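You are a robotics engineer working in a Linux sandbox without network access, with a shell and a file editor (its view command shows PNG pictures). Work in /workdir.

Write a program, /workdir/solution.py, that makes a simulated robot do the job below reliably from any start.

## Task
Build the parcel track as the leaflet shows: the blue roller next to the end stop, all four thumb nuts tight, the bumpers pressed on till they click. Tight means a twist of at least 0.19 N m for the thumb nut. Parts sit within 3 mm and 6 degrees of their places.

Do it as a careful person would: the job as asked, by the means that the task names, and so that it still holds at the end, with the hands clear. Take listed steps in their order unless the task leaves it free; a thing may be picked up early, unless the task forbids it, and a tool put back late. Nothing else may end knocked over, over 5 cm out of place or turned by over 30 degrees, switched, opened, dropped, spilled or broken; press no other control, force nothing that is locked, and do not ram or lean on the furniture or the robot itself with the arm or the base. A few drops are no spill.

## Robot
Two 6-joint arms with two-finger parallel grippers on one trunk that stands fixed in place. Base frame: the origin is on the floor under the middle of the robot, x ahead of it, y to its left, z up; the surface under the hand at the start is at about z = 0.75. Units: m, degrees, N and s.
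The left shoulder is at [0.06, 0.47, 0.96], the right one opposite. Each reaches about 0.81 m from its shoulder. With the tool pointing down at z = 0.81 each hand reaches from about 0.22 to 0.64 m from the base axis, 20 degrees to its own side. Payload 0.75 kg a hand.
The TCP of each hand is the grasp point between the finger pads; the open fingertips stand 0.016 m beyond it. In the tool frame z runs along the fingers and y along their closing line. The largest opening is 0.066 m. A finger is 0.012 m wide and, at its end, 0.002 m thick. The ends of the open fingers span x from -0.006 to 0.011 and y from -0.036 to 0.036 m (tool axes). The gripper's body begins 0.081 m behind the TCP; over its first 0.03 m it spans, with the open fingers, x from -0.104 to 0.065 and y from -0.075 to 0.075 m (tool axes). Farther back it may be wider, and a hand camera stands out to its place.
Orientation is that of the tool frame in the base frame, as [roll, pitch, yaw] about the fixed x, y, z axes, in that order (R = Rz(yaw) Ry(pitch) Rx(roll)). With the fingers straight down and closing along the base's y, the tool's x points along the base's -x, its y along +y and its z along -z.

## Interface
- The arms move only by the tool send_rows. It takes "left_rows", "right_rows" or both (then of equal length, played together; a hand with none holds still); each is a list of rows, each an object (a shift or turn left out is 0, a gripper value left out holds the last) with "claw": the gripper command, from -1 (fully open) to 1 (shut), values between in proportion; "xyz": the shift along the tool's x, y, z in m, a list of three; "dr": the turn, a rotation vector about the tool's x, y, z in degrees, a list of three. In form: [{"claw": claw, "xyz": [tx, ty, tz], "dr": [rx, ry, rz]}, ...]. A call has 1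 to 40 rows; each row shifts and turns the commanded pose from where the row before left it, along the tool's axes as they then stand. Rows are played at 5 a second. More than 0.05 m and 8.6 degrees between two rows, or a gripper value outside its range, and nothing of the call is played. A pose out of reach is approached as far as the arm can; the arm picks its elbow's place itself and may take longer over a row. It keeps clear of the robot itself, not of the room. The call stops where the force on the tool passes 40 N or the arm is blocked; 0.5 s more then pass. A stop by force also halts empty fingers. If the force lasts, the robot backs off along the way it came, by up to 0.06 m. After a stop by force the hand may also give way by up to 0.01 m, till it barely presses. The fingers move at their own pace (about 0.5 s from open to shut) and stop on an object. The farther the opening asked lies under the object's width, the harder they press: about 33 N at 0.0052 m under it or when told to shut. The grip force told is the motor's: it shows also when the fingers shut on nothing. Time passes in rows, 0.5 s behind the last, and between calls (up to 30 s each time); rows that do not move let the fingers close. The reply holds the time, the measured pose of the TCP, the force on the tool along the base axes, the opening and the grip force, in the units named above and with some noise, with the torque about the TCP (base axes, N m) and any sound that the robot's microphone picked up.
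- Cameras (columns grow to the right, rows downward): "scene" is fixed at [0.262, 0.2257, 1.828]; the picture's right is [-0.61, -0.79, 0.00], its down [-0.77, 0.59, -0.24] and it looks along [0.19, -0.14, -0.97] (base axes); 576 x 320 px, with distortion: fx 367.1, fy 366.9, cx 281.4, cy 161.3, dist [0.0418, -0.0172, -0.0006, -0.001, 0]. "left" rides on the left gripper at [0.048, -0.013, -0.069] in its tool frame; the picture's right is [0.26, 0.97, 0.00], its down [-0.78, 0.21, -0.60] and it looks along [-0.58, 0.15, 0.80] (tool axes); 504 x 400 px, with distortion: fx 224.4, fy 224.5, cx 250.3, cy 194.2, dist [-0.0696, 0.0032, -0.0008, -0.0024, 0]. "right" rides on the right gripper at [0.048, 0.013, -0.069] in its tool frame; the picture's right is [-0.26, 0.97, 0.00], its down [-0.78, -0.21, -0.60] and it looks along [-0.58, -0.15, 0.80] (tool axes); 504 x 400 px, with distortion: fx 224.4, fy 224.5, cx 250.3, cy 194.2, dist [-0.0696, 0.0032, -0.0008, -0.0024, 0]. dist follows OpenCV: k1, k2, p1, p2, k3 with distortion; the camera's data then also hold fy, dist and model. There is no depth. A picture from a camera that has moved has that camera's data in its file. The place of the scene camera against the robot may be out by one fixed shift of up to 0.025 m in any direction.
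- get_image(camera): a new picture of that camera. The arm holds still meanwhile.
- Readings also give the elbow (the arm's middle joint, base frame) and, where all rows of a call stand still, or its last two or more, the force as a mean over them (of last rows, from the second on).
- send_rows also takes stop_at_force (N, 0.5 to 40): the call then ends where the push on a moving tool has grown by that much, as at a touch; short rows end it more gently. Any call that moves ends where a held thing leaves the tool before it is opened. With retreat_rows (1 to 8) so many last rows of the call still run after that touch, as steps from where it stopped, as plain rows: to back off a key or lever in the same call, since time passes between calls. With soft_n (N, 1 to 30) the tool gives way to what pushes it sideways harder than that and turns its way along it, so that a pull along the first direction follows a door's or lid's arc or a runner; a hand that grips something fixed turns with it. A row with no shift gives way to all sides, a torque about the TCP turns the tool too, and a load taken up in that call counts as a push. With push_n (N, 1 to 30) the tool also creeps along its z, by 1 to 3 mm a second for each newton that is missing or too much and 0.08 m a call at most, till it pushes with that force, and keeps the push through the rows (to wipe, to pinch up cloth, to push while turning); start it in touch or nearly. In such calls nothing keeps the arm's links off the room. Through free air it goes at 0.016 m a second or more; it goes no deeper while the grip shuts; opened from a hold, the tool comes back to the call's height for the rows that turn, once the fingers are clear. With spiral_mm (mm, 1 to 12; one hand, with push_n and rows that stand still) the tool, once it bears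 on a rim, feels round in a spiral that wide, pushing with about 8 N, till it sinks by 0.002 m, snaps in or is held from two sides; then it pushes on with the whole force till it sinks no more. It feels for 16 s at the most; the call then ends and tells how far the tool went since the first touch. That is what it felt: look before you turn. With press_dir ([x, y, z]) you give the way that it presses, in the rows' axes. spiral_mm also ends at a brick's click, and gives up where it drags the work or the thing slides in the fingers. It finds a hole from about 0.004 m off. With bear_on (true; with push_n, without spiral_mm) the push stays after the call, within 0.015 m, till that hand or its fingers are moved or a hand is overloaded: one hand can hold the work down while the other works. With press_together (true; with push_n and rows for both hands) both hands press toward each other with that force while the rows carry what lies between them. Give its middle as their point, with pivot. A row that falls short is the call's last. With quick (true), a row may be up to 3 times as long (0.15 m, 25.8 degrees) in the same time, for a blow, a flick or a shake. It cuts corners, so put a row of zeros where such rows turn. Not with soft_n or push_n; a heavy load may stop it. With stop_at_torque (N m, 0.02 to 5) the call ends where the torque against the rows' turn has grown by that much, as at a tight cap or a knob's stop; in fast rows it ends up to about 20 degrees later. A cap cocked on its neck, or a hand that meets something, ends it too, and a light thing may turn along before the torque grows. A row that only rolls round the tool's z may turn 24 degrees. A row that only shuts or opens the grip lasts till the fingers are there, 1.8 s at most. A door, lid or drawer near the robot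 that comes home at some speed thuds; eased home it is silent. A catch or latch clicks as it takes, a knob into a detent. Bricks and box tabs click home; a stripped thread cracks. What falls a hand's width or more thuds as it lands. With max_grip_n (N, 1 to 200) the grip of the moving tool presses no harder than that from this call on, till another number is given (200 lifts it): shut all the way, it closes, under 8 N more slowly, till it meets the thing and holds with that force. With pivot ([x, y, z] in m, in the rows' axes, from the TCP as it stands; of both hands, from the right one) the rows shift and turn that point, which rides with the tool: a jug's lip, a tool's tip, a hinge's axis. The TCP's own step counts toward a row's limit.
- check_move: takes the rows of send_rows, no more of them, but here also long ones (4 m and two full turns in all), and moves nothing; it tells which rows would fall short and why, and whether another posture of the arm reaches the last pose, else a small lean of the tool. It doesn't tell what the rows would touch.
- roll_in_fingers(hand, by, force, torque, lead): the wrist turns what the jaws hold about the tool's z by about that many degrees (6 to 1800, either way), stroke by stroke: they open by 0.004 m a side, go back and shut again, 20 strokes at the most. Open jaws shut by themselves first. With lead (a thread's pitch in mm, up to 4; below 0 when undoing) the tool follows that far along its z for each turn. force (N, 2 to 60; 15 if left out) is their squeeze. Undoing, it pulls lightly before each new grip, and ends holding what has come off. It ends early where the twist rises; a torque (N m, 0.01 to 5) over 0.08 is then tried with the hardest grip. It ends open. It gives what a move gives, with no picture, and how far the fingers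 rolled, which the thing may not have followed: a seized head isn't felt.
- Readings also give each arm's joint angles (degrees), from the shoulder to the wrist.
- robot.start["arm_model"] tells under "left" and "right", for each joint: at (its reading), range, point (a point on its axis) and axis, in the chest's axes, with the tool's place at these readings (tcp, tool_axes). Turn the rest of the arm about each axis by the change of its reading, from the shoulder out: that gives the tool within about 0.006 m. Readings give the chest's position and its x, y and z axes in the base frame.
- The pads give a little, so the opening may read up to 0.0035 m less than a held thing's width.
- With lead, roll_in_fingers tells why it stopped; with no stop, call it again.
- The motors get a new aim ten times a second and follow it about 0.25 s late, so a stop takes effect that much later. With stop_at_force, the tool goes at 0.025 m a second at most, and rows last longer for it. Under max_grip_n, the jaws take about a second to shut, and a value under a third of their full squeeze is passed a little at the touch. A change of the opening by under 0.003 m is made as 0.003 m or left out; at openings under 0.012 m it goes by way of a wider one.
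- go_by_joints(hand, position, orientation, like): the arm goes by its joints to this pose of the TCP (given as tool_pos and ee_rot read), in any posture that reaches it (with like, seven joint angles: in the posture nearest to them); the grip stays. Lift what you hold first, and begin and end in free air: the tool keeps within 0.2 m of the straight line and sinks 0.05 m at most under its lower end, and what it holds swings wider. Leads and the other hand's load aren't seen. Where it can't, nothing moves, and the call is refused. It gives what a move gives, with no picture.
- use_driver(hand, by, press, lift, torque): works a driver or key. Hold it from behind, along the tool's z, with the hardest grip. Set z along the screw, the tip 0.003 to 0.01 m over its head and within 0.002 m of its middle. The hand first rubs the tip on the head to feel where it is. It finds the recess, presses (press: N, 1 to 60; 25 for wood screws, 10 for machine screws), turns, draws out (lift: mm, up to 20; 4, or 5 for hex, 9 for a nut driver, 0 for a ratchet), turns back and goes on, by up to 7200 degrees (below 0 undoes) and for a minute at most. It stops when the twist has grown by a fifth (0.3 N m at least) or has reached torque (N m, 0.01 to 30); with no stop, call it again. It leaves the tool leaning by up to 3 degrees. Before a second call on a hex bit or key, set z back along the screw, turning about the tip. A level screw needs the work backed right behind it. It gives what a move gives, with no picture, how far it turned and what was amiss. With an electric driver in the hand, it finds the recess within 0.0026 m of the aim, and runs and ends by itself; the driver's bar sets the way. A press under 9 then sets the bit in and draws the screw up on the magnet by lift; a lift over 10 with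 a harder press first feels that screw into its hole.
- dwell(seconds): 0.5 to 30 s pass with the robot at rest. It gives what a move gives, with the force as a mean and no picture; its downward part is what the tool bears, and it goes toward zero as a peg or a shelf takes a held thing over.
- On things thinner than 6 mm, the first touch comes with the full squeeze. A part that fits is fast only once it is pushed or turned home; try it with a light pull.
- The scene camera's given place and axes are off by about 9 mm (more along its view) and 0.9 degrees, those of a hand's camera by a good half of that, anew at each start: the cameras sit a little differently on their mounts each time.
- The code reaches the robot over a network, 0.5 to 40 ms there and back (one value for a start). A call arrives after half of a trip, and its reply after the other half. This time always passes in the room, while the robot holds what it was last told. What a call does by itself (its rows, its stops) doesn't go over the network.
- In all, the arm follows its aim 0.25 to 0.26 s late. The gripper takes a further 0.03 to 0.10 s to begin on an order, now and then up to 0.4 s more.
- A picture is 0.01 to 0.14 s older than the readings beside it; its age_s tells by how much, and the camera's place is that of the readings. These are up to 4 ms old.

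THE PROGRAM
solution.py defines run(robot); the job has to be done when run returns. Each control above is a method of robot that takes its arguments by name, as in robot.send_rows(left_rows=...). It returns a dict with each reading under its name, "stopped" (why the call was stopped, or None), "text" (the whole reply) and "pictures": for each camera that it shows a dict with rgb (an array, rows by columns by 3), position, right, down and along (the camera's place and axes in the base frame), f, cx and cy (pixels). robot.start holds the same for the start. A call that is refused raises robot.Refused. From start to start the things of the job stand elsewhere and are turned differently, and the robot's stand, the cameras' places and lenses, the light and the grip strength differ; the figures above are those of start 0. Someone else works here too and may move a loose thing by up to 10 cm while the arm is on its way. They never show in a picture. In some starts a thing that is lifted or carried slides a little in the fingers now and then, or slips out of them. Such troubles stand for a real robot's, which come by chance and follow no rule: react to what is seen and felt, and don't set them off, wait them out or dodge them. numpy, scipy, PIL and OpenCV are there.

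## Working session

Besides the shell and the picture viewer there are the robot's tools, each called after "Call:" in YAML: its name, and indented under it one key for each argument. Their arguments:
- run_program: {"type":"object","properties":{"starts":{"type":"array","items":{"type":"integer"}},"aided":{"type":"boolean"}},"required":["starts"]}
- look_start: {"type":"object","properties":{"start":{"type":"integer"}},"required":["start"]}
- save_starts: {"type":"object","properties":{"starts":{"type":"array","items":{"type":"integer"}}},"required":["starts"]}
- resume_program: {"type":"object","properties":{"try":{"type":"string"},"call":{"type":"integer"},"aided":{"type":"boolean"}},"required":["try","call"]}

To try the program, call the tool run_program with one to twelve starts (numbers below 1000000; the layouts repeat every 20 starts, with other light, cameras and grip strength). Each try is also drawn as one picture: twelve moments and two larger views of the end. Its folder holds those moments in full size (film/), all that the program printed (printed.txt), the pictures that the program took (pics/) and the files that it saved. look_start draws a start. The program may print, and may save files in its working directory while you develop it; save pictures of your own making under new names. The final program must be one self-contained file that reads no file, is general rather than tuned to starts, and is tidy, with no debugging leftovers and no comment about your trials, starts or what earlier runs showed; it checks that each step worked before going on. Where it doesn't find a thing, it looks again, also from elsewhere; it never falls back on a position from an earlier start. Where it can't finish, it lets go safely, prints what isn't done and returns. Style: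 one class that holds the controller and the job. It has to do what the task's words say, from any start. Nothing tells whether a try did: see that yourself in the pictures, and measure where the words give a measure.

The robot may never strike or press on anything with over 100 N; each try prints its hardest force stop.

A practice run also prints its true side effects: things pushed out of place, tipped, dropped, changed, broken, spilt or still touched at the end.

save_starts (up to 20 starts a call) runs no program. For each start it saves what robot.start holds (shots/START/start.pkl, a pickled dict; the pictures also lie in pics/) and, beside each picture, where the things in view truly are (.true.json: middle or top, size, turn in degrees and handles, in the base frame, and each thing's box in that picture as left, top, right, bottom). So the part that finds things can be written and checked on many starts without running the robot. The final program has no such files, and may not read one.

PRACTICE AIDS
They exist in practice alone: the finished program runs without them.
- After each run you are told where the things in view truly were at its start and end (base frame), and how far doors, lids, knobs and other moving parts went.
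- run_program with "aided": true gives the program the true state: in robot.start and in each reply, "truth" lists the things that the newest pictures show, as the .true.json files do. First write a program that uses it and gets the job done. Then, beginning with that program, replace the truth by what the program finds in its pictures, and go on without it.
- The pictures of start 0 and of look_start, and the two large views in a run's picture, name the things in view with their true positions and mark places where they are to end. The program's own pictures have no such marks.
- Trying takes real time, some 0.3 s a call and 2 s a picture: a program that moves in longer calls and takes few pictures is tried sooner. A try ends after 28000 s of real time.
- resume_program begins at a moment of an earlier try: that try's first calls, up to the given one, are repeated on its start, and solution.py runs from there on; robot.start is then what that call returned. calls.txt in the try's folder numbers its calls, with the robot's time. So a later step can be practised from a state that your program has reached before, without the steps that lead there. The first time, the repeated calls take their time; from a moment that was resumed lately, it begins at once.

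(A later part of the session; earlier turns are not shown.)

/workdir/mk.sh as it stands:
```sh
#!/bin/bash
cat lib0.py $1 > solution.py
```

Call:
run_program:
  starts: [16]
  aided: true

```text
start 16: the program ran to its end; ended at 27 s after 25 calls; force stops 0; side effects: none; picture: runs/003_start16/film.png
truly, at the start (base frame, m): steel roller middle [0.549, 0.395, 0.771], turned 0.0 degrees; steel roller middle [0.345, 0.395, 0.771], turned 0.0 degrees; steel roller middle [0.6, 0.395, 0.771], turned 0.0 degrees; steel roller middle [0.396, 0.395, 0.771], turned 0.0 degrees; steel roller middle [0.651, 0.395, 0.771], turned 0.0 degrees; steel roller middle [0.498, 0.395, 0.771], turned 0.0 degrees; brake roller middle [0.447, 0.395, 0.771], turned 0.0 degrees; end stop middle [0.5, -0.33, 0.789], turned -90.0 degrees; side guide middle [0.422, 0.05, 0.765], turned -90.0 degrees; side guide middle [0.366, 0.07, 0.765], turned -90.0 degrees; entry bumper middle [0.615, -0.2, 0.769], turned -90.0 degrees; thumb nut middle [0.53, -0.2, 0.767], turned -90.0 degrees; thumb nut middle [0.53, -0.262, 0.767], turned -90.0 degrees; entry bumper middle [0.615, -0.262, 0.769], turned -90.0 degrees; thumb nut middle [0.455, -0.2, 0.767], turned -90.0 degrees; thumb nut middle [0.455, -0.262, 0.767], turned -90.0 degrees
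truly, at the end (base frame, m): steel roller middle [0.549, 0.395, 0.771], turned 0.0 degrees; steel roller middle [0.345, 0.395, 0.771], turned 0.0 degrees; steel roller middle [0.6, 0.395, 0.771], turned 0.0 degrees; steel roller middle [0.396, 0.395, 0.771], turned 0.0 degrees; steel roller middle [0.651, 0.395, 0.771], turned 0.0 degrees; steel roller middle [0.498, 0.395, 0.771], turned 0.0 degrees; brake roller middle [0.447, 0.395, 0.771], turned 0.0 degrees; end stop middle [0.5, -0.33, 0.789], turned -90.0 degrees; side guide middle [0.422, 0.05, 0.765], turned -90.0 degrees; side guide middle [0.366, 0.07, 0.765], turned -90.0 degrees; entry bumper middle [0.615, -0.2, 0.769], turned -90.0 degrees; thumb nut middle [0.53, -0.2, 0.767], turned -90.0 degrees; thumb nut middle [0.53, -0.262, 0.767], turned -90.0 degrees; entry bumper middle [0.615, -0.262, 0.769], turned -90.0 degrees; thumb nut middle [0.455, -0.2, 0.767], turned -90.0 degrees; thumb nut middle [0.455, -0.262, 0.767], turned -90.0 degrees
err mm [-75.  -52.8  18.2] rot err [ 0.5  5.5 -0.2] F [5.5, 3.2, -0.8] op 0.066 None []
right t 26.9 cmd [ 0.45 -0.28  0.86] err mm [-70.2 -53.1  20.3] rot err [ 0.6  5.5 -0.1] F [7.0, 2.9, -0.8] op 0.066 None []
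taken
[{'name': 'steel roller', 'centre': [0.549, 0.395, 0.771], 'size': [0.026, 0.026, 0.166], 'yaw': 0.0, 'tilt': 90, 'foot_top_z': [0.758, 0.783]}, {'name': 'steel roller', 'centre': [0.345, 0.395, 0.771], 'size': [0.026, 0.026, 0.166], 'yaw': 0.0, 'tilt': 90, 'foot_top_z': [0.758, 0.783]}, {'name': 'steel roller', 'centre': [0.6, 0.395, 0.771], 'size': [0.026, 0.026, 0.166], 'yaw': 0.0, 'tilt': 90, 'foot_top_z': [0.758, 0.783]}, {'name': 'steel roller', 'centre': [0.396, 0.395, 0.771], 'size': [0.026, 0.026, 0.166], 'yaw': 0.0, 'tilt': 90, 'foot_top_z': [0.758, 0.783]}, {'name': 'steel roller', 'centre': [0.651, 0.395, 0.771], 'size': [0.026, 0.026, 0.166], 'yaw': 0.0, 'tilt': 90, 'foot_top_z': [0.758, 0.783]}, {'name': 'steel roller', 'centre': [0.498, 0.395, 0.771], 'size': [0.026, 0.026, 0.166], 'yaw': 0.0, 'tilt': 90, 'foot_top_z': [0.758, 0.783]}, {'name': 'brake roller', 'centre': [0.447, 0.395, 0.771], 'size': [0.026, 0.026, 0.166], 'yaw': 0.0, 'tilt': 90, 'foot_top_z': [0.758, 0.783]}, {'name': 'end stop', 'centre': [0.5, -0.33, 0.789], 'size': [0.006, 0.166, 0.062], 'yaw': -90.0, 'tilt': 0, 'foot_top_z': [0.758, 0.82]}, {'name': 'side guide', 'centre': [0.422, 0.05, 0.765], 'size': [0.31, 0.015, 0.014], 'yaw': -90.0, 'tilt': 0, 'foot_top_z': [0.758, 0.772]}, {'name': 'side guide', 'centre': [0.366, 0.07, 0.765], 'size': [0.31, 0.015, 0.014], 'yaw': -90.0, 'tilt': 0, 'foot_top_z': [0.758, 0.772]}, {'name': 'entry bumper', 'centre': [0.615, -0.2, 0.769], 'size': [0.028, 0.027, 0.022], 'yaw': -90.0, 'tilt': 0, 'foot_top_z': [0.758, 0.78]}, {'name': 'thumb nut', 'centre': [0.53, -0.2, 0.767], 'size': [0.026, 0.026, 0.018], 'yaw': -90.0, 'tilt': 0, 'foot_top_z': [0.758, 0.776]}, {'name': 'thumb nut', 'centre': [0.53, -0.262, 0.767], 'size': [0.026, 0.026, 0.018],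 'yaw': -90.0, 'tilt': 0, 'foot_top_z': [0.758, 0.776]}, {'name': 'entry bumper', 'centre': [0.615, -0.262, 0.769], 'size': [0.028, 0.027, 0.022], 'yaw': -90.0, 'tilt': 0, 'foot_top_z': [0.758, 0.78]}, {'name': 'thumb nut', 'centre': [0.455, -0.2, 0.767], 'size': [0.026, 0.026, 0.018], 'yaw': -90.0, 'tilt': 0, 'foot_top_z': [0.758, 0.776]}, {'name': 'thumb nut', 'centre': [0.455, -0.262, 0.767], 'size': [0.026, 0.026, 0.018], 'yaw': -90.0, 'tilt': 0, 'foot_top_z': [0.758, 0.776]}]
```

```bash
cd /workdir/runs/003_start16; ls . pics film; cut -c1-300 printed.txt | grep -v "^\[{"; cat calls.txt | cut -c1-200
```

```text
.:
calls.txt
film
film.png
leaf0.pkl
leaf0.png
leaf1.pkl
leaf1.png
leaf2.pkl
leaf2.png
leaf3.pkl
leaf3.png
leafr0.pkl
leafr0.png
leafr1.pkl
leafr1.png
pics
printed.txt
r0.pkl
r0.png
r1.pkl
r1.png
r2.pkl
r2.png
r3.pkl
r3.png
scene.pkl
scene.png
solution.py

film:
00_0s.png
01_0s.png
02_5s.png
03_5s.png
04_11s.png
05_11s.png
06_17s.png
07_17s.png
08_23s.png
09_23s.png
10_27s.png
11_27s.png

pics:
000_left.json
000_left.png
000_right.json
000_right.png
000_scene.json
000_scene.png
003_scene.json
003_scene.png
005_left.json
005_left.png
007_left.json
007_left.png
010_left.json
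010_left.png
012_left.json
012_left.png
017_right.json
017_right.png
019_right.json
019_right.png
022_right.json
022_right.png
024_right.json
024_right.png
026_right.json
026_right.png
028_right.json
028_right.png
/workdir/runs/003_start16 ['Refused', 'start']
right t 2.8 cmd [ 0.3  -0.35  1.05] err mm [ 3.2  3.1 -0.9] rot err [0.3 0.  0. ] F [5.6, 2.8, 2.0] op 0.066 None []
clock: 2.8
left_tool_pos: [0.4496, 0.3881, 1.0312]
left_ee_rot: [179.8, -0.9, -180.0]
left_contact_force: [-1.3, 0.3, -1.6]
left_torque: [0.08, -0.06, -0.03]
left_opening: 0.066
left_gripper_force: 0.1
left_joint angles: [11.9, 8.2, 0.0, 85.2, 0.0, 87.6, 11.8]
left_elbow: [0.1591, 0.4491, 1.2479]
right_tool_pos: [0.3032, -0.3469, 1.0491]
right_ee_rot: [179.7, 0.0, -180.0]
right_contact_force: [5.6, 2.8, 2.0]
right_torque: [-0.02, -0.1, 0.01]
right_opening: 0.066
right_gripper_force: 0.1
right_joint angles: [26.7, -16.4, 0.0, 109.4, 0.3, 86.9, 26.6]
right_elbow: [0.0349, -0.482, 1.265]
right joints allow a turn about the tool's z of: [140.0, -200.0]
chest position: [-0.0002, 0.0002, 0.96]
chest axes: [[1.0, 0.0, 0.0], [0.0, 1.0, 0.0], [0.0, 0.0, 1.0]]
left t 4.6 cmd [0.3  0.4  1.05] err mm [2.5 0.2 1.4] rot err [-0.1 -0.5  0.2] F [4.3, -0.5, 1.8] op 0.066 None []
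left t 8.1 cmd [0.62 0.16 1.  ] err mm [-3.6  3.7 -0.7] rot err [0.4 0.3 0.1] F [-1.2, 2.5, 0.1] op 0.066 None []
left t 9.1 cmd [0.62 0.05 1.  ] err mm [ -4.4 111.6 -16. ] rot err [ 1.1  1.5 -0.1] F [4.6, -2.5, -1.9] op 0.066 None []
left t 10.8 cmd [0.62 0.16 0.9 ] err mm [ -3.  113.3 -10.9] rot err [0.7 1.3 0.1] F [11.5, -4.7, -0.9] op 0.066 None []
left t 12.1 cmd [0.62 0.05 0.9 ] err mm [ -4.5 109.1   1.7] rot err [ 0.3  0.2 -0.5] F [-11.3, 6.5, -1.9] op 0.066 None []
left t 14.5 cmd [0.45 0.25 0.95] err mm [ -2.2 110.6  -3.4] rot err [0.2 0.  0.1] F [6.1, -2.1, -0.7] op 0.066 None []
left t 16.6 cmd [0.3  0.4  1.05] err mm [-3.500e+00  1.108e+02 -1.000e-01] rot err [-0.1 -0.3 -0.1] F [4.1, 0.9, 2.4] op 0.066 None []
right t 19.7 cmd [ 0.62 -0.06  1.  ] err mm [-61.5 -56.    8.6] rot err [ 0.2  5.3 -0.1] F [-4.9, -4.6, -1.1] op 0.066 None []
right t 21.1 cmd [ 0.62 -0.06  0.9 ] err mm [-68.3 -55.7  -3. ] rot err [-0.7  6.2 -0.2] F [13.8, 11.2, -0.4] op 0.066 None []
right t 22.9 cmd [ 0.5  -0.08  0.87] err mm [-71.1 -53.7   9.6] rot err [-0.3  5.3  0. ] F [6.0, 5.9, -2.2] op 0.066 None []
right t 24.0 cmd [ 0.42 -0.08  0.85] err mm [-72.5 -55.6  21. ] rot err [-0.4  5.3  0.3] F [6.2, 6.3, -1.8] op 0.066 None []
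right t 25.8 cmd [ 0.5  -0.23  0.84] err mm [-75.  -52.8  18.2] rot err [ 0.5  5.5 -0.2] F [5.5, 3.2, -0.8] op 0.066 None []
right t 26.9 cmd [ 0.45 -0.28  0.86] err mm [-70.2 -53.1  20.3] rot err [ 0.6  5.5 -0.1] F [7.0, 2.9, -0.8] op 0.066 None []
taken
1 2.8 s send_rows
2 4.6 s send_rows
3 4.6 s get_image
4 8.1 s send_rows
5 8.1 s get_image
6 9.1 s send_rows
7 9.1 s get_image
8 10.8 s send_rows
9 10.8 s get_image
10 12.1 s send_rows
11 12.1 s get_image
12 14.5 s send_rows
13 16.6 s send_rows
14 19.7 s send_rows
15 19.7 s get_image
16 21.1 s send_rows
17 21.1 s get_image
18 22.9 s send_rows
19 22.9 s get_image
20 24.0 s send_rows
21 24.0 s get_image
22 25.8 s send_rows
23 25.8 s get_image
24 26.9 s send_rows
25 26.9 s get_image
```

View /workdir/runs/003_start16/film.png

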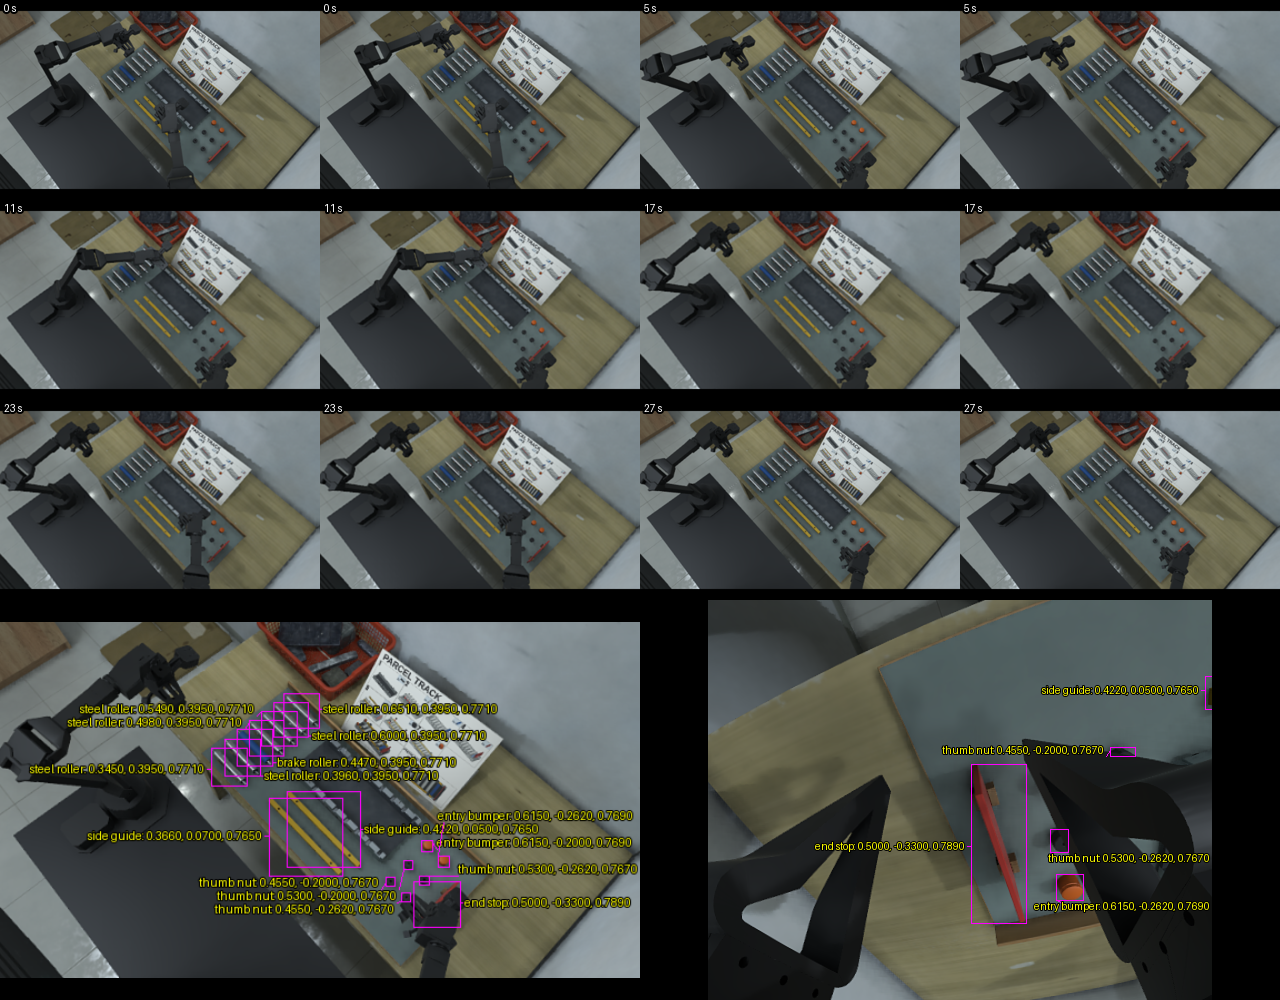

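```bash
cd /workdir; cat > mont.py <<'E'
import sys,cv2,numpy as np
# usage: mont.py out scale cols [rot] files...
out=sys.argv[1];sc=float(sys.argv[2]);cols=int(sys.argv[3]);fs=sys.argv[4:]
rot=False;g=1
while fs[0] in('rot','gam'):
    if fs[0]=='rot':rot=True
    else:g=0.6
    fs=fs[1:]
ims=[]
for f in fs:
    i=cv2.imread(f)
    if rot:i=i[::-1,::-1].copy()
    i=(255*(i/255.)**g).astype(np.uint8)
    i=cv2.resize(i,None,fx=sc,fy=sc,interpolation=cv2.INTER_CUBIC if sc>1 else cv2.INTER_AREA)
    cv2.putText(i,f.split('/')[-1][:-4],(4,14),0,0.5,(0,255,255),1)
    ims.append(i)
H=max(i.shape[0] for i in ims);W=max(i.shape[1] for i in ims)
ims=[cv2.copyMakeBorder(i,0,H-i.shape[0],0,W-i.shape[1],0) for i in ims]
while len(ims)%cols: ims.append(np.zeros_like(ims[0]))
cv2.imwrite(out,np.vstack([np.hstack(ims[i:i+cols]) for i in range(0,len(ims),cols)]))
E
R=runs/003_start16; python3 mont.py v/m.png 1.6 2 rot $R/leaf0.png $R/leaf1.png $R/leafr0.png $R/leafr1.png;  python3 mont.py v/m2.png 1.6 2 rot gam $R/r0.png $R/r1.png $R/r2.png $R/leaf3.png
```

```text
(no output)
```

View /workdir/v/m.png

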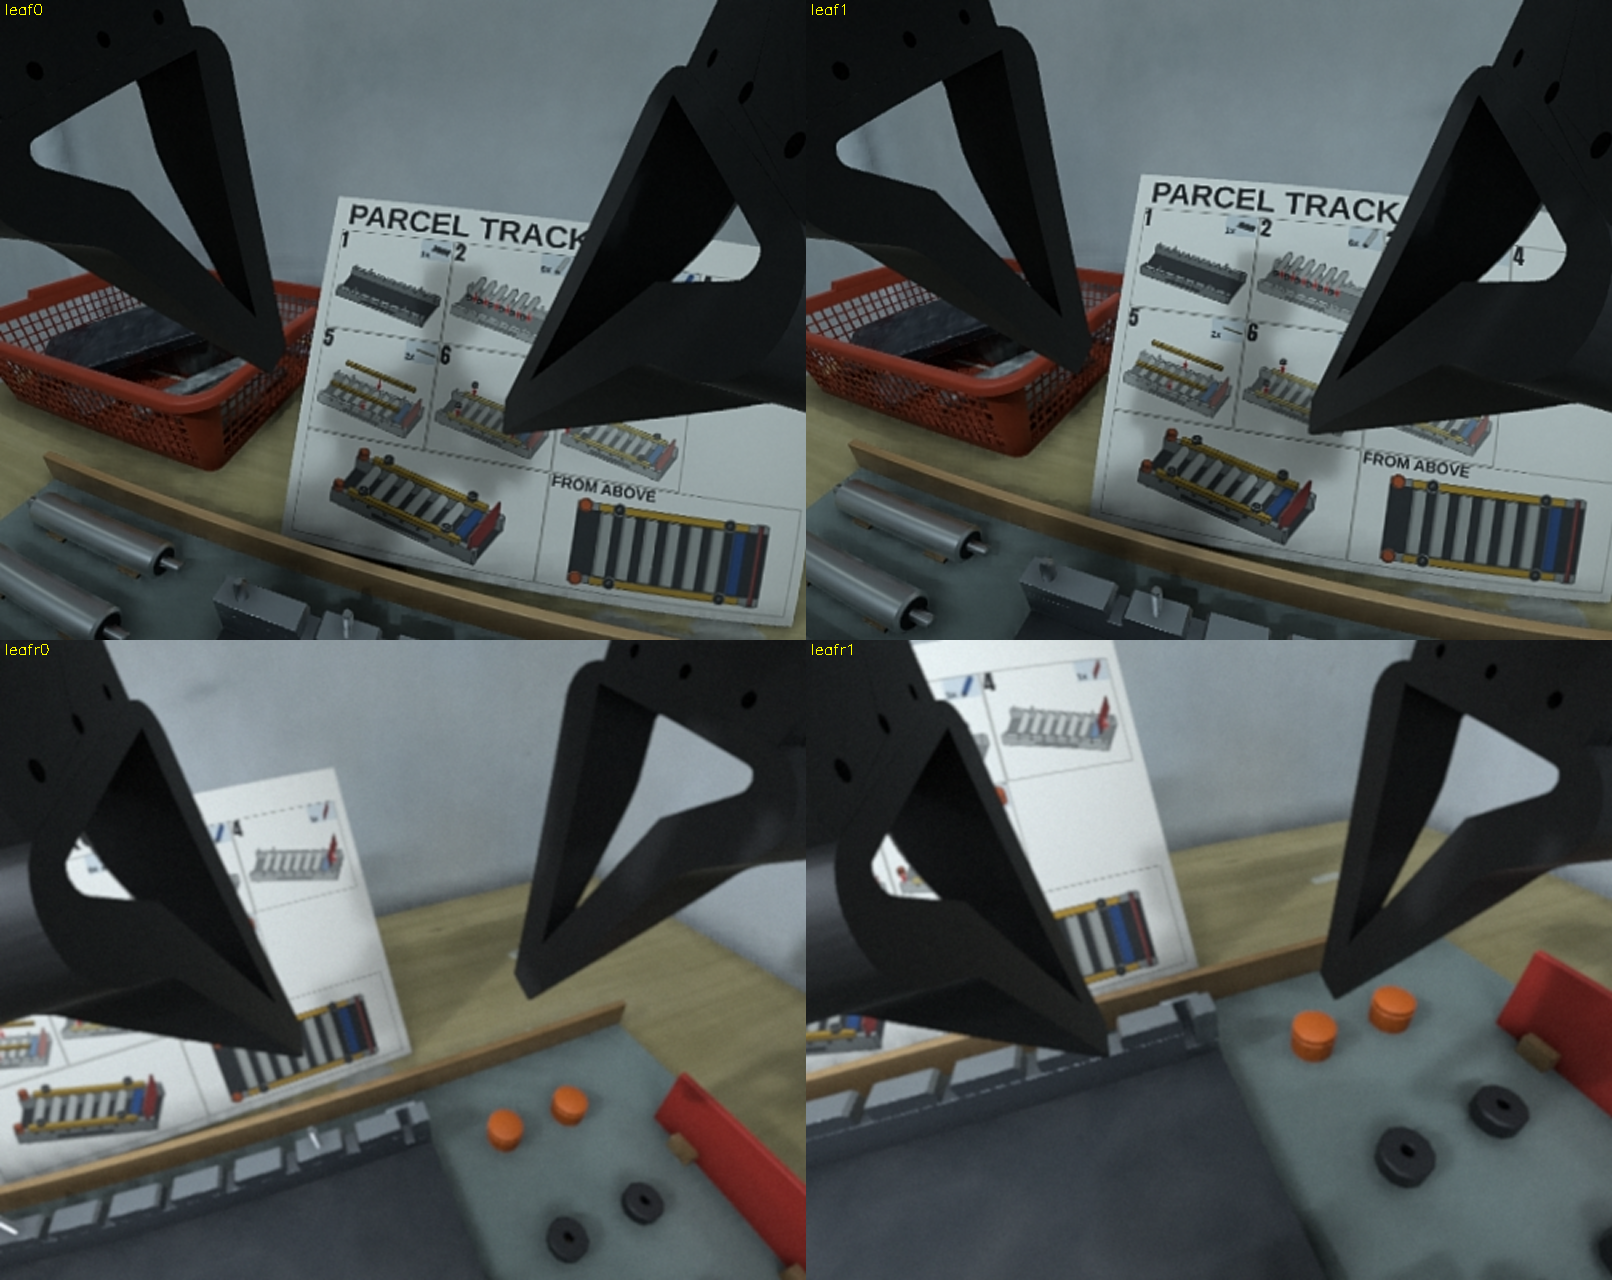

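View /workdir/v/m2.png

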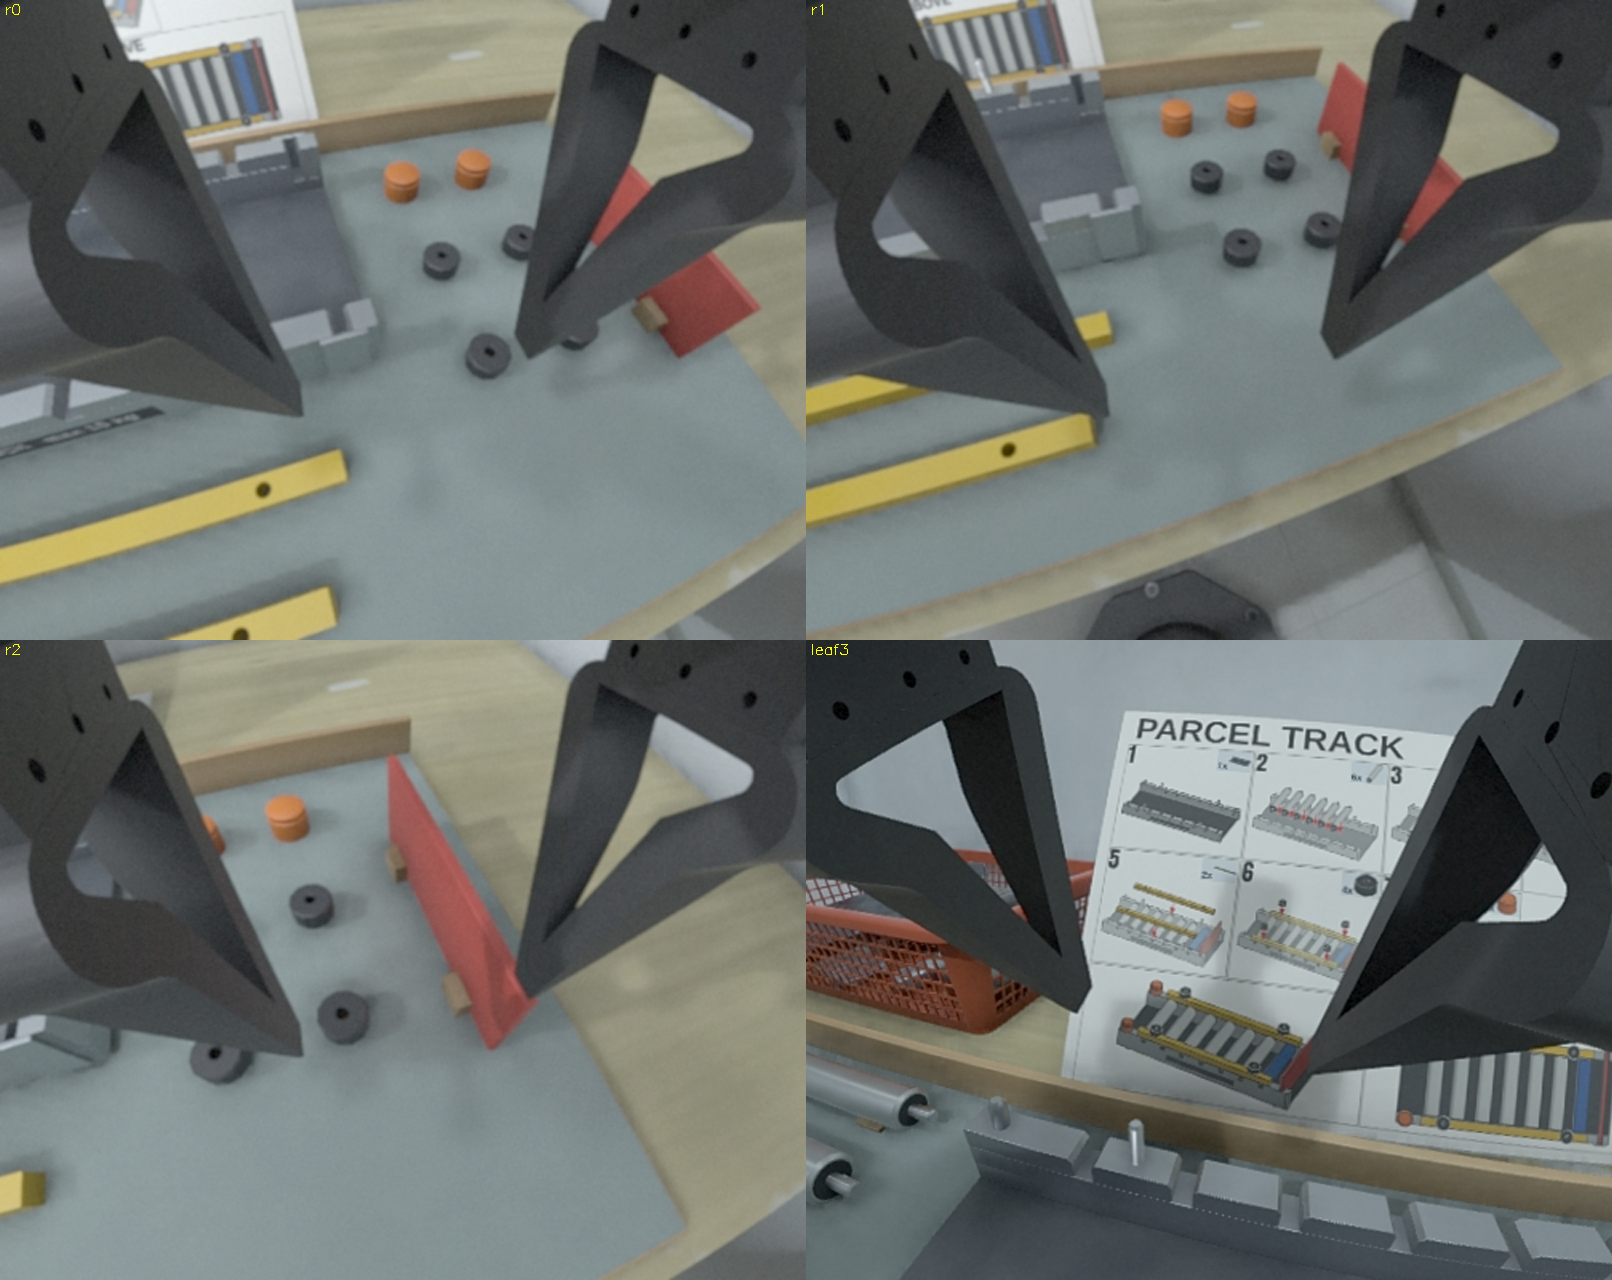

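```bash
cd /workdir; cat > geo.py <<'E'
import numpy as np, cv2, pickle, json
from scipy.spatial.transform import Rotation as Rot
def cam(p):
    R=np.array([p['right'],p['down'],p['along']]).T
    u,_,v=np.linalg.svd(R);R=u@v
    K=np.array([[p['f'],0,p['cx']],[0,p.get('fy',p['f']),p['cy']],[0,0,1.]])
    return np.array(p['position']),R,K,np.array(p.get('dist',[0]*5),float)
def proj(c,P):
    t,R,K,D=c
    P=np.asarray(P,float); Q=(P-t)@R
    x=Q[...,0]/Q[...,2];y=Q[...,1]/Q[...,2];r2=x*x+y*y
    k=1+D[0]*r2+D[1]*r2*r2+D[4]*r2**3
    xd=x*k+2*D[2]*x*y+D[3]*(r2+2*x*x); yd=y*k+D[2]*(r2+2*y*y)+2*D[3]*x*y
    return np.stack([K[0,0]*xd+K[0,2],K[1,1]*yd+K[1,2]],-1)
def ortho(p,z,x0,x1,y0,y1,res=0.001,c=None):
    c=c or cam(p)
    xs=np.arange(x1,x0,-res);ys=np.arange(y1,y0,-res)
    X,Y=np.meshgrid(xs,ys,indexing='ij')
    uv=proj(c,np.stack([X,Y,np.full_like(X,z)],-1)).astype(np.float32)
    return cv2.remap(p['rgb'],uv[...,0],uv[...,1],cv2.INTER_CUBIC)
def grid(im,x0,x1,y0,y1,res,st=0.05):
    im=im.copy()
    for x in np.arange(np.ceil(x0/st)*st,x1,st):
        r=int(round((x1-x)/res)); im[r:r+1,::4]=(0,255,255); cv2.putText(im,'%.2f'%x,(0,r),0,0.4,(0,255,255))
    for y in np.arange(np.ceil(y0/st)*st,y1,st):
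        r=int(round((y1-y)/res)); im[::4,r:r+1]=(0,255,255); cv2.putText(im,'%.2f'%y,(r,10),0,0.4,(0,255,255))
    return im
E
python3 - <<'E'
from geo import *
p=pickle.load(open('runs/003_start16/scene.pkl','rb'))['pictures']['scene']
a=(0.25,0.8,-0.42,0.55)
im=ortho(p,0.775,*a,res=0.0006)
cv2.imwrite('v/m.png',grid(im[:,:,::-1],*a,0.0006))
E
```

```text
(no output)
```

View /workdir/v/m.png

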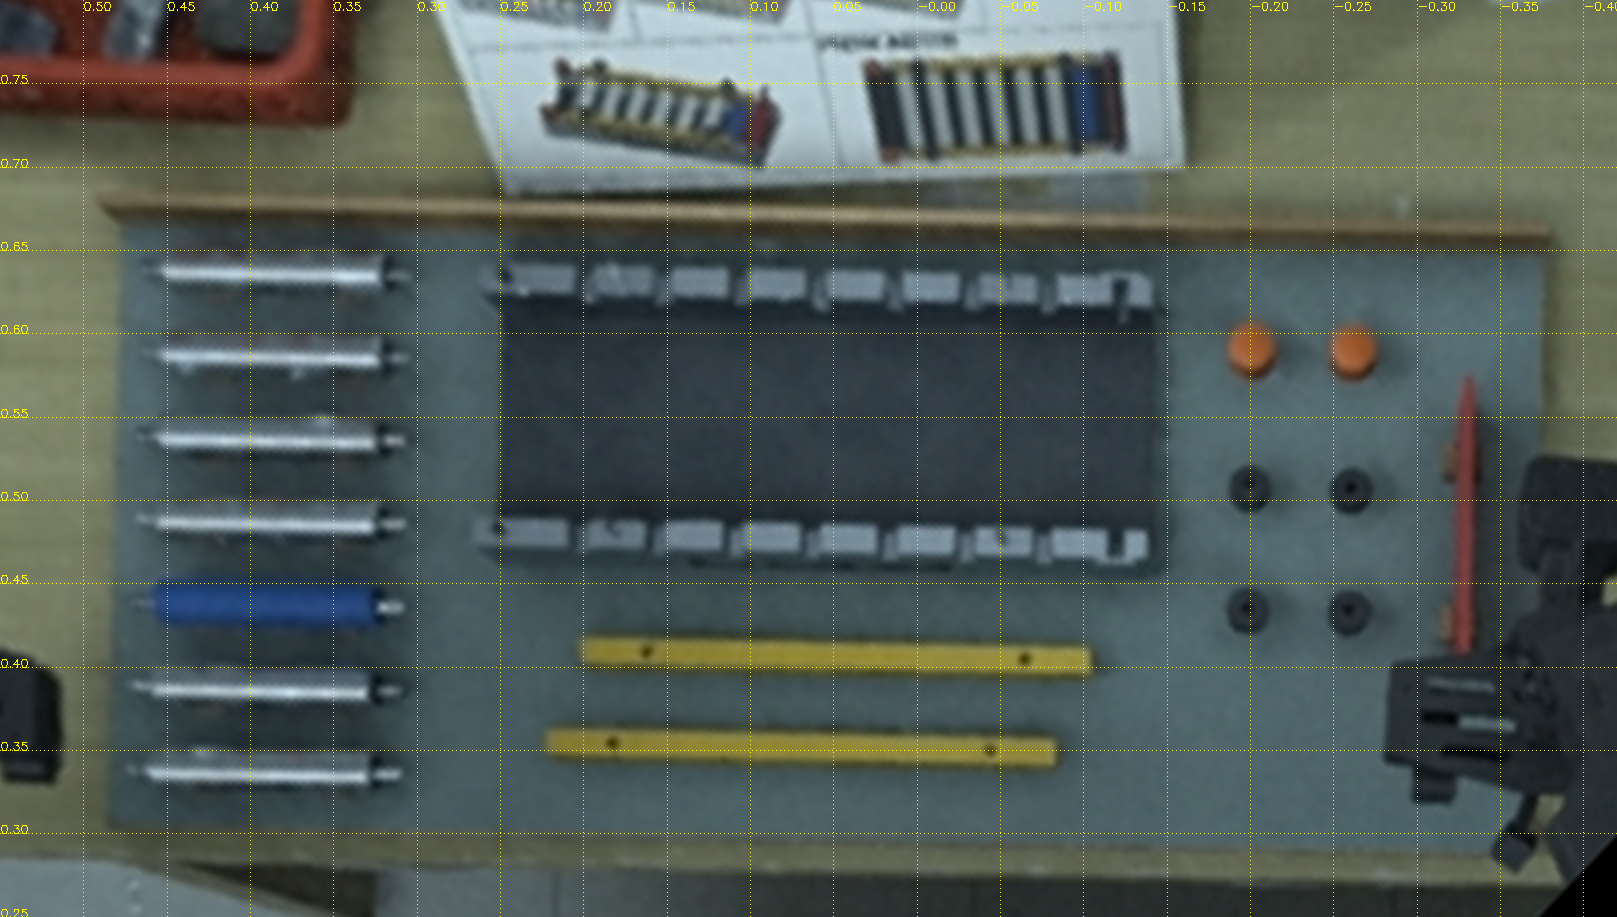

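```bash
cd /workdir; python3 - <<'E'
import pickle,numpy as np
from scipy.spatial.transform import Rotation as Rot
np.set_printoptions(precision=4,suppress=True,linewidth=150)
for s in (0,1,7):
  d=pickle.load(open(f'shots/{s}/start.pkl','rb'))
  for h in('left','right'):
    m=d['arm_model'][h]
    P=np.array(m['point']);A=np.array(m['axis']);q=np.array(m['at']);tcp=np.array(m['tcp']);T=np.array(m['tool_axes'])
    # unwind to zero
    for i in range(6,-1,-1):
        if i==2: continue
        R=Rot.from_rotvec(-np.radians(q[i])*A[i]/np.linalg.norm(A[i])).as_matrix()
        for j in range(i+1,7):
            P[j]=P[i]+R@(P[j]-P[i]);A[j]=R@A[j]
        tcp=P[i]+R@(tcp-P[i]);T=T@R.T
    print(s,h);print(np.hstack([P,A]));print(tcp,T.ravel())
E
```

```text
0 left
[[ 0.06    0.47   -0.048   0.      0.     -1.    ]
 [ 0.06    0.47    0.      0.      1.      0.    ]
 [ 0.06    0.47    0.      0.      0.      0.    ]
 [ 0.1196  0.47    0.3     0.      1.     -0.    ]
 [ 0.1196  0.47    0.4999 -0.     -0.     -1.    ]
 [ 0.1196  0.47    0.5999 -0.      1.     -0.0001]
 [ 0.1196  0.47    0.7046  0.     -0.0001 -1.    ]]
[0.1196 0.47   0.7996] [ 1.     -0.0007  0.0007  0.0007  1.     -0.0001 -0.0008  0.0001  1.    ]
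0 right
[[ 0.06   -0.47   -0.0481  0.      0.      1.    ]
 [ 0.06   -0.47   -0.      0.      1.      0.    ]
 [ 0.06   -0.47   -0.      0.      0.      0.    ]
 [ 0.1196 -0.47    0.3     0.      1.      0.    ]
 [ 0.1196 -0.47    0.5     0.0001 -0.      1.    ]
 [ 0.1196 -0.47    0.6     0.0001  1.     -0.0001]
 [ 0.1196 -0.47    0.7048  0.0001  0.0001  1.    ]]
[ 0.1195 -0.47    0.7998] [ 1.      0.0007  0.0007 -0.0007  1.     -0.0001 -0.0007  0.0001  1.    ]
1 left
[[ 0.06    0.47   -0.048   0.      0.     -1.    ]
 [ 0.06    0.47    0.      0.0001  1.      0.    ]
 [ 0.06    0.47    0.      0.      0.      0.    ]
 [ 0.1196  0.47    0.3     0.0001  1.      0.    ]
 [ 0.1196  0.47    0.5    -0.0001  0.     -1.    ]
 [ 0.1197  0.47    0.5999  0.0001  1.     -0.    ]
 [ 0.1197  0.47    0.7047 -0.0001  0.     -1.    ]]
[0.1195 0.47   0.7997] [ 1.     -0.0009  0.0008  0.0009  1.     -0.     -0.0007  0.      1.    ]
1 right
[[ 0.06   -0.47   -0.0481  0.      0.      1.    ]
 [ 0.06   -0.47    0.      0.0001  0.9999  0.    ]
 [ 0.06   -0.47    0.      0.      0.      0.    ]
 [ 0.1196 -0.47    0.3001  0.0001  0.9999 -0.    ]
 [ 0.1196 -0.47    0.5    -0.0001  0.      1.    ]
 [ 0.1196 -0.47    0.6     0.      1.      0.    ]
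 [ 0.1196 -0.47    0.7047 -0.0001 -0.      1.    ]]
[ 0.1195 -0.4701  0.7997] [ 1.      0.0008  0.0009 -0.0008  1.      0.0001 -0.0009 -0.      1.    ]
7 left
[[ 0.06    0.47   -0.048   0.      0.     -1.    ]
 [ 0.06    0.47    0.     -0.      1.      0.    ]
 [ 0.06    0.47    0.      0.      0.      0.    ]
 [ 0.1195  0.47    0.3    -0.      1.      0.    ]
 [ 0.1195  0.47    0.5    -0.0001  0.     -1.    ]
 [ 0.1195  0.47    0.6001 -0.0001  1.0001  0.    ]
 [ 0.1195  0.47    0.7049 -0.0001  0.     -1.    ]]
[0.1195 0.4701 0.7998] [ 1.     -0.0006  0.0007  0.0007  1.      0.0001 -0.0007 -0.      1.    ]
7 right
[[ 0.06   -0.47   -0.0481  0.      0.      1.    ]
 [ 0.06   -0.47    0.      0.      1.      0.    ]
 [ 0.06   -0.47    0.      0.      0.      0.    ]
 [ 0.1196 -0.47    0.3     0.      1.     -0.    ]
 [ 0.1195 -0.47    0.5    -0.      0.      1.    ]
 [ 0.1195 -0.47    0.5999 -0.      1.     -0.    ]
 [ 0.1196 -0.47    0.7048  0.     -0.      1.    ]]
[ 0.1194 -0.47    0.7998] [ 1.      0.0008  0.0007 -0.0008  1.     -0.     -0.0008 -0.      1.    ]
```

```bash
cd /workdir; cat > lib0.py <<'E'
import numpy as np, cv2, pickle, time
from scipy.spatial.transform import Rotation as Rot
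np.set_printoptions(precision=4,suppress=True,linewidth=170)
def Rof(e): return Rot.from_euler('xyz',e,degrees=True).as_matrix()
def eul(R): return Rot.from_matrix(R).as_euler('xyz',degrees=True)
DOWN=np.diag([-1.,1,-1])
def Rz(a): a=np.radians(a);c,s=np.cos(a),np.sin(a);return np.array([[c,-s,0],[s,c,0],[0,0,1]])
def Ry(a): a=np.radians(a);c,s=np.cos(a),np.sin(a);return np.array([[c,0,s],[0,1,0],[-s,0,c]])
def Rx(a): a=np.radians(a);c,s=np.cos(a),np.sin(a);return np.array([[1,0,0],[0,c,-s],[0,s,c]])
SH={'left':np.array([.06,.47,.96]),'right':np.array([.06,-.47,.96])}
SG={'left':np.array([-1,1,1,-1,1,-1.]),'right':np.ones(6)}
LT=0.1998
def fk(h,q):
    R=Rz(q[0])@Ry(q[1]);p=SH[h]+R@[.05955,0,.3]
    R=R@Ry(q[2])@Rz(q[3]);p=p+R@[0,0,.3]
    R=R@Ry(q[4])@Rz(q[5]);return p+R@[0,0,LT],R
def ik(h,p,R):
    w=np.asarray(p)-LT*R[:,2]-SH[h];a=np.hypot(.05955,.3);off=np.degrees(np.arctan2(.05955,.3))
    d=np.linalg.norm(w);c=(d*d-a*a-.09)/(.6*a)
    if c>1: return None
    g=np.arccos(c);q1=np.degrees(np.arctan2(w[1],w[0]))
    q2=np.degrees(np.arctan2(np.hypot(w[0],w[1]),w[2])-np.arctan2(.3*np.sin(g),a+.3*np.cos(g)))-off
    q3=np.degrees(g)+off
    M=(Rz(q1)@Ry(q2+q3)).T@R
    return np.array([q1,q2,q3,*np.degrees([np.arctan2(M[1,2],M[0,2]),np.arccos(np.clip(M[2,2],-1,1)),np.arctan2(M[2,1],-M[2,0])])])
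def reach(h,p,R): return np.linalg.norm(np.asarray(p)-LT*R[:,2]-SH[h])
def qof(d,h): return np.array(d[h+'_joint angles'])[[0,1,3,4,5,6]]*SG[h]
class B:
    def __init__(s,robot):
        s.r=robot; s.last=robot.start; s.n=0; s.log=[]; s.quiet=False
        s.cmd={h:(np.array(robot.start[h+'_tool_pos']),Rof(robot.start[h+'_ee_rot'])) for h in('left','right')}
    def pose(s,h): return np.array(s.last[h+'_tool_pos']),Rof(s.last[h+'_ee_rot'])
    def rows(s,h,p,R,step=0.03,ang=7,claw=None):
        p0,R0=s.cmd[h]; p=np.array(p,float)
        rv=Rot.from_matrix(R0.T@R).as_rotvec()
        n=int(max(1,np.ceil(np.linalg.norm(p-p0)/step-1e-6),np.ceil(np.degrees(np.linalg.norm(rv))/ang)))
        out=[];Rc=R0
        for i in range(n):
            row={'xyz':(Rc.T@(p-p0)/n).tolist(),'dr':np.degrees(rv/n).tolist()}
            if claw is not None: row['claw']=claw
            out.append(row); Rc=Rc@Rot.from_rotvec(rv/n).as_matrix()
        return out
    def move(s,h,p,R=None,step=0.03,ang=7,claw=None,tag='',**kw):
        if R is None: R=s.cmd[h][1]
        if reach(h,p,R)>0.603: print('UNREACHABLE',h,p,reach(h,p,R)); return None
        rows=s.rows(h,p,R,step,ang,claw)
        for i in range(0,len(rows),40):
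            s.last=s.r.send_rows(**{h+'_rows':rows[i:i+40]},**kw)
        s.cmd[h]=(np.array(p,float),R)
        s.rep(h,tag)
        return s.last
    def gbj(s,h,p,R,tag=''):
        s.last=s.r.go_by_joints(hand=h,position=list(map(float,p)),orientation=eul(R).tolist())
        s.cmd[h]=(np.array(p,float),R); s.rep(h,tag)
    def claw(s,h,c,n=3,**kw):
        s.last=s.r.send_rows(**{h+'_rows':[{'claw':c}]+[{}]*(n-1)},**kw); s.rep(h,'claw')
    def rep(s,h,tag=''):
        q,Rm=s.pose(h);p,R=s.cmd[h]
        s.log.append((tag,h,p,R,{k:v for k,v in s.last.items() if k!='pictures'}))
        qc=ik(h,p,R)
        if not s.quiet: print(tag,h[0],'t',s.last['clock'],'cmd',np.round(p,4),'e',np.round((q-p)*1e3,1),'dq',None if qc is None else np.round(qof(s.last,h)-qc,1),'F',s.last[h+'_contact_force'],'op',s.last[h+'_opening'],s.last['stopped'] or '')
    def pic(s,cam,name=None):
        if name is None: name='p%03d_%s'%(s.n,cam); s.n+=1
        d=s.r.get_image(camera=cam); 
        d['prev']={k:v for k,v in s.last.items() if k!='pictures'}
        pickle.dump(d,open(f'{name}.pkl','wb'))
        cv2.imwrite(f'{name}.png',d['pictures'][cam]['rgb'][:,:,::-1])
        return d
    def save(s): pickle.dump(s.log,open('log.pkl','wb'))
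E
cat > e2.py <<'E'
def run(robot):
    t0=time.time()
    b=B(robot)
    b.gbj('right',[0.3,-0.35,1.0],DOWN)
    print(b.last['text'])
    b.gbj('left',[0.3,0.40,1.0],DOWN)
    b.pic('scene','scene')
    for h,sg in(('left',1),('right',-1)):
        y0=0.05
        views=[((0.40,y0+sg*0.15,0.95),DOWN),((0.40,y0+sg*0.15,0.86),DOWN),((0.47,y0+sg*0.17,0.86),DOWN),((0.53,y0+sg*0.17,0.86),Ry(-10)@DOWN),
           ((0.40,y0+sg*0.06,0.86),DOWN),((0.50,y0+sg*0.06,0.87),Ry(-20)@DOWN),((0.36,y0+sg*0.13,0.84),Ry(-30)@DOWN),((0.50,y0+sg*0.15,0.845),Ry(-45)@DOWN),
           ((0.40,y0+sg*0.22,0.85),Rz(-sg*90)@DOWN),((0.50,y0+sg*0.22,0.86),Rz(-sg*70)@Ry(-15)@DOWN),((0.45,y0+sg*0.12,0.93),Rz(-sg*60)@Ry(-20)@DOWN),((0.50,y0+sg*0.0,0.93),Rz(-sg*45)@Ry(-40)@DOWN),((0.40,y0+sg*0.25,0.92),DOWN)]
        if h=='left': views+=[((0.33,0.40,0.84),DOWN),((0.40,0.40,0.83),Rz(-80)@DOWN),((0.33,0.2,0.82),DOWN)]
        else: views+=[((0.40,-0.22,0.85),DOWN),((0.49,-0.20,0.81),Ry(-20)@DOWN),((0.36,-0.2,0.81),Ry(-20)@DOWN),((0.36,-0.29,0.87),Rz(-45)@DOWN)]
        for p,R in views:
            if b.move(h,p,R,tag='view'): b.pic(h)
        b.move(h,[0.42,sg*0.2,0.92],DOWN)
        p=np.array([0.42,sg*0.2,0.92])
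        b.quiet=True
        for ax in range(3):
            for d in [1]*8+[-1]*16+[1]*8:
                p=p+np.eye(3)[ax]*0.001*d*1.5
                b.move(h,p,tag='fric%d'%ax)
        b.quiet=False
        b.move(h,[0.3,sg*0.38,1.0],DOWN)
    b.save()
    print(time.time()-t0)
E
./mk.sh e2.py
```

```text
(no output)
```

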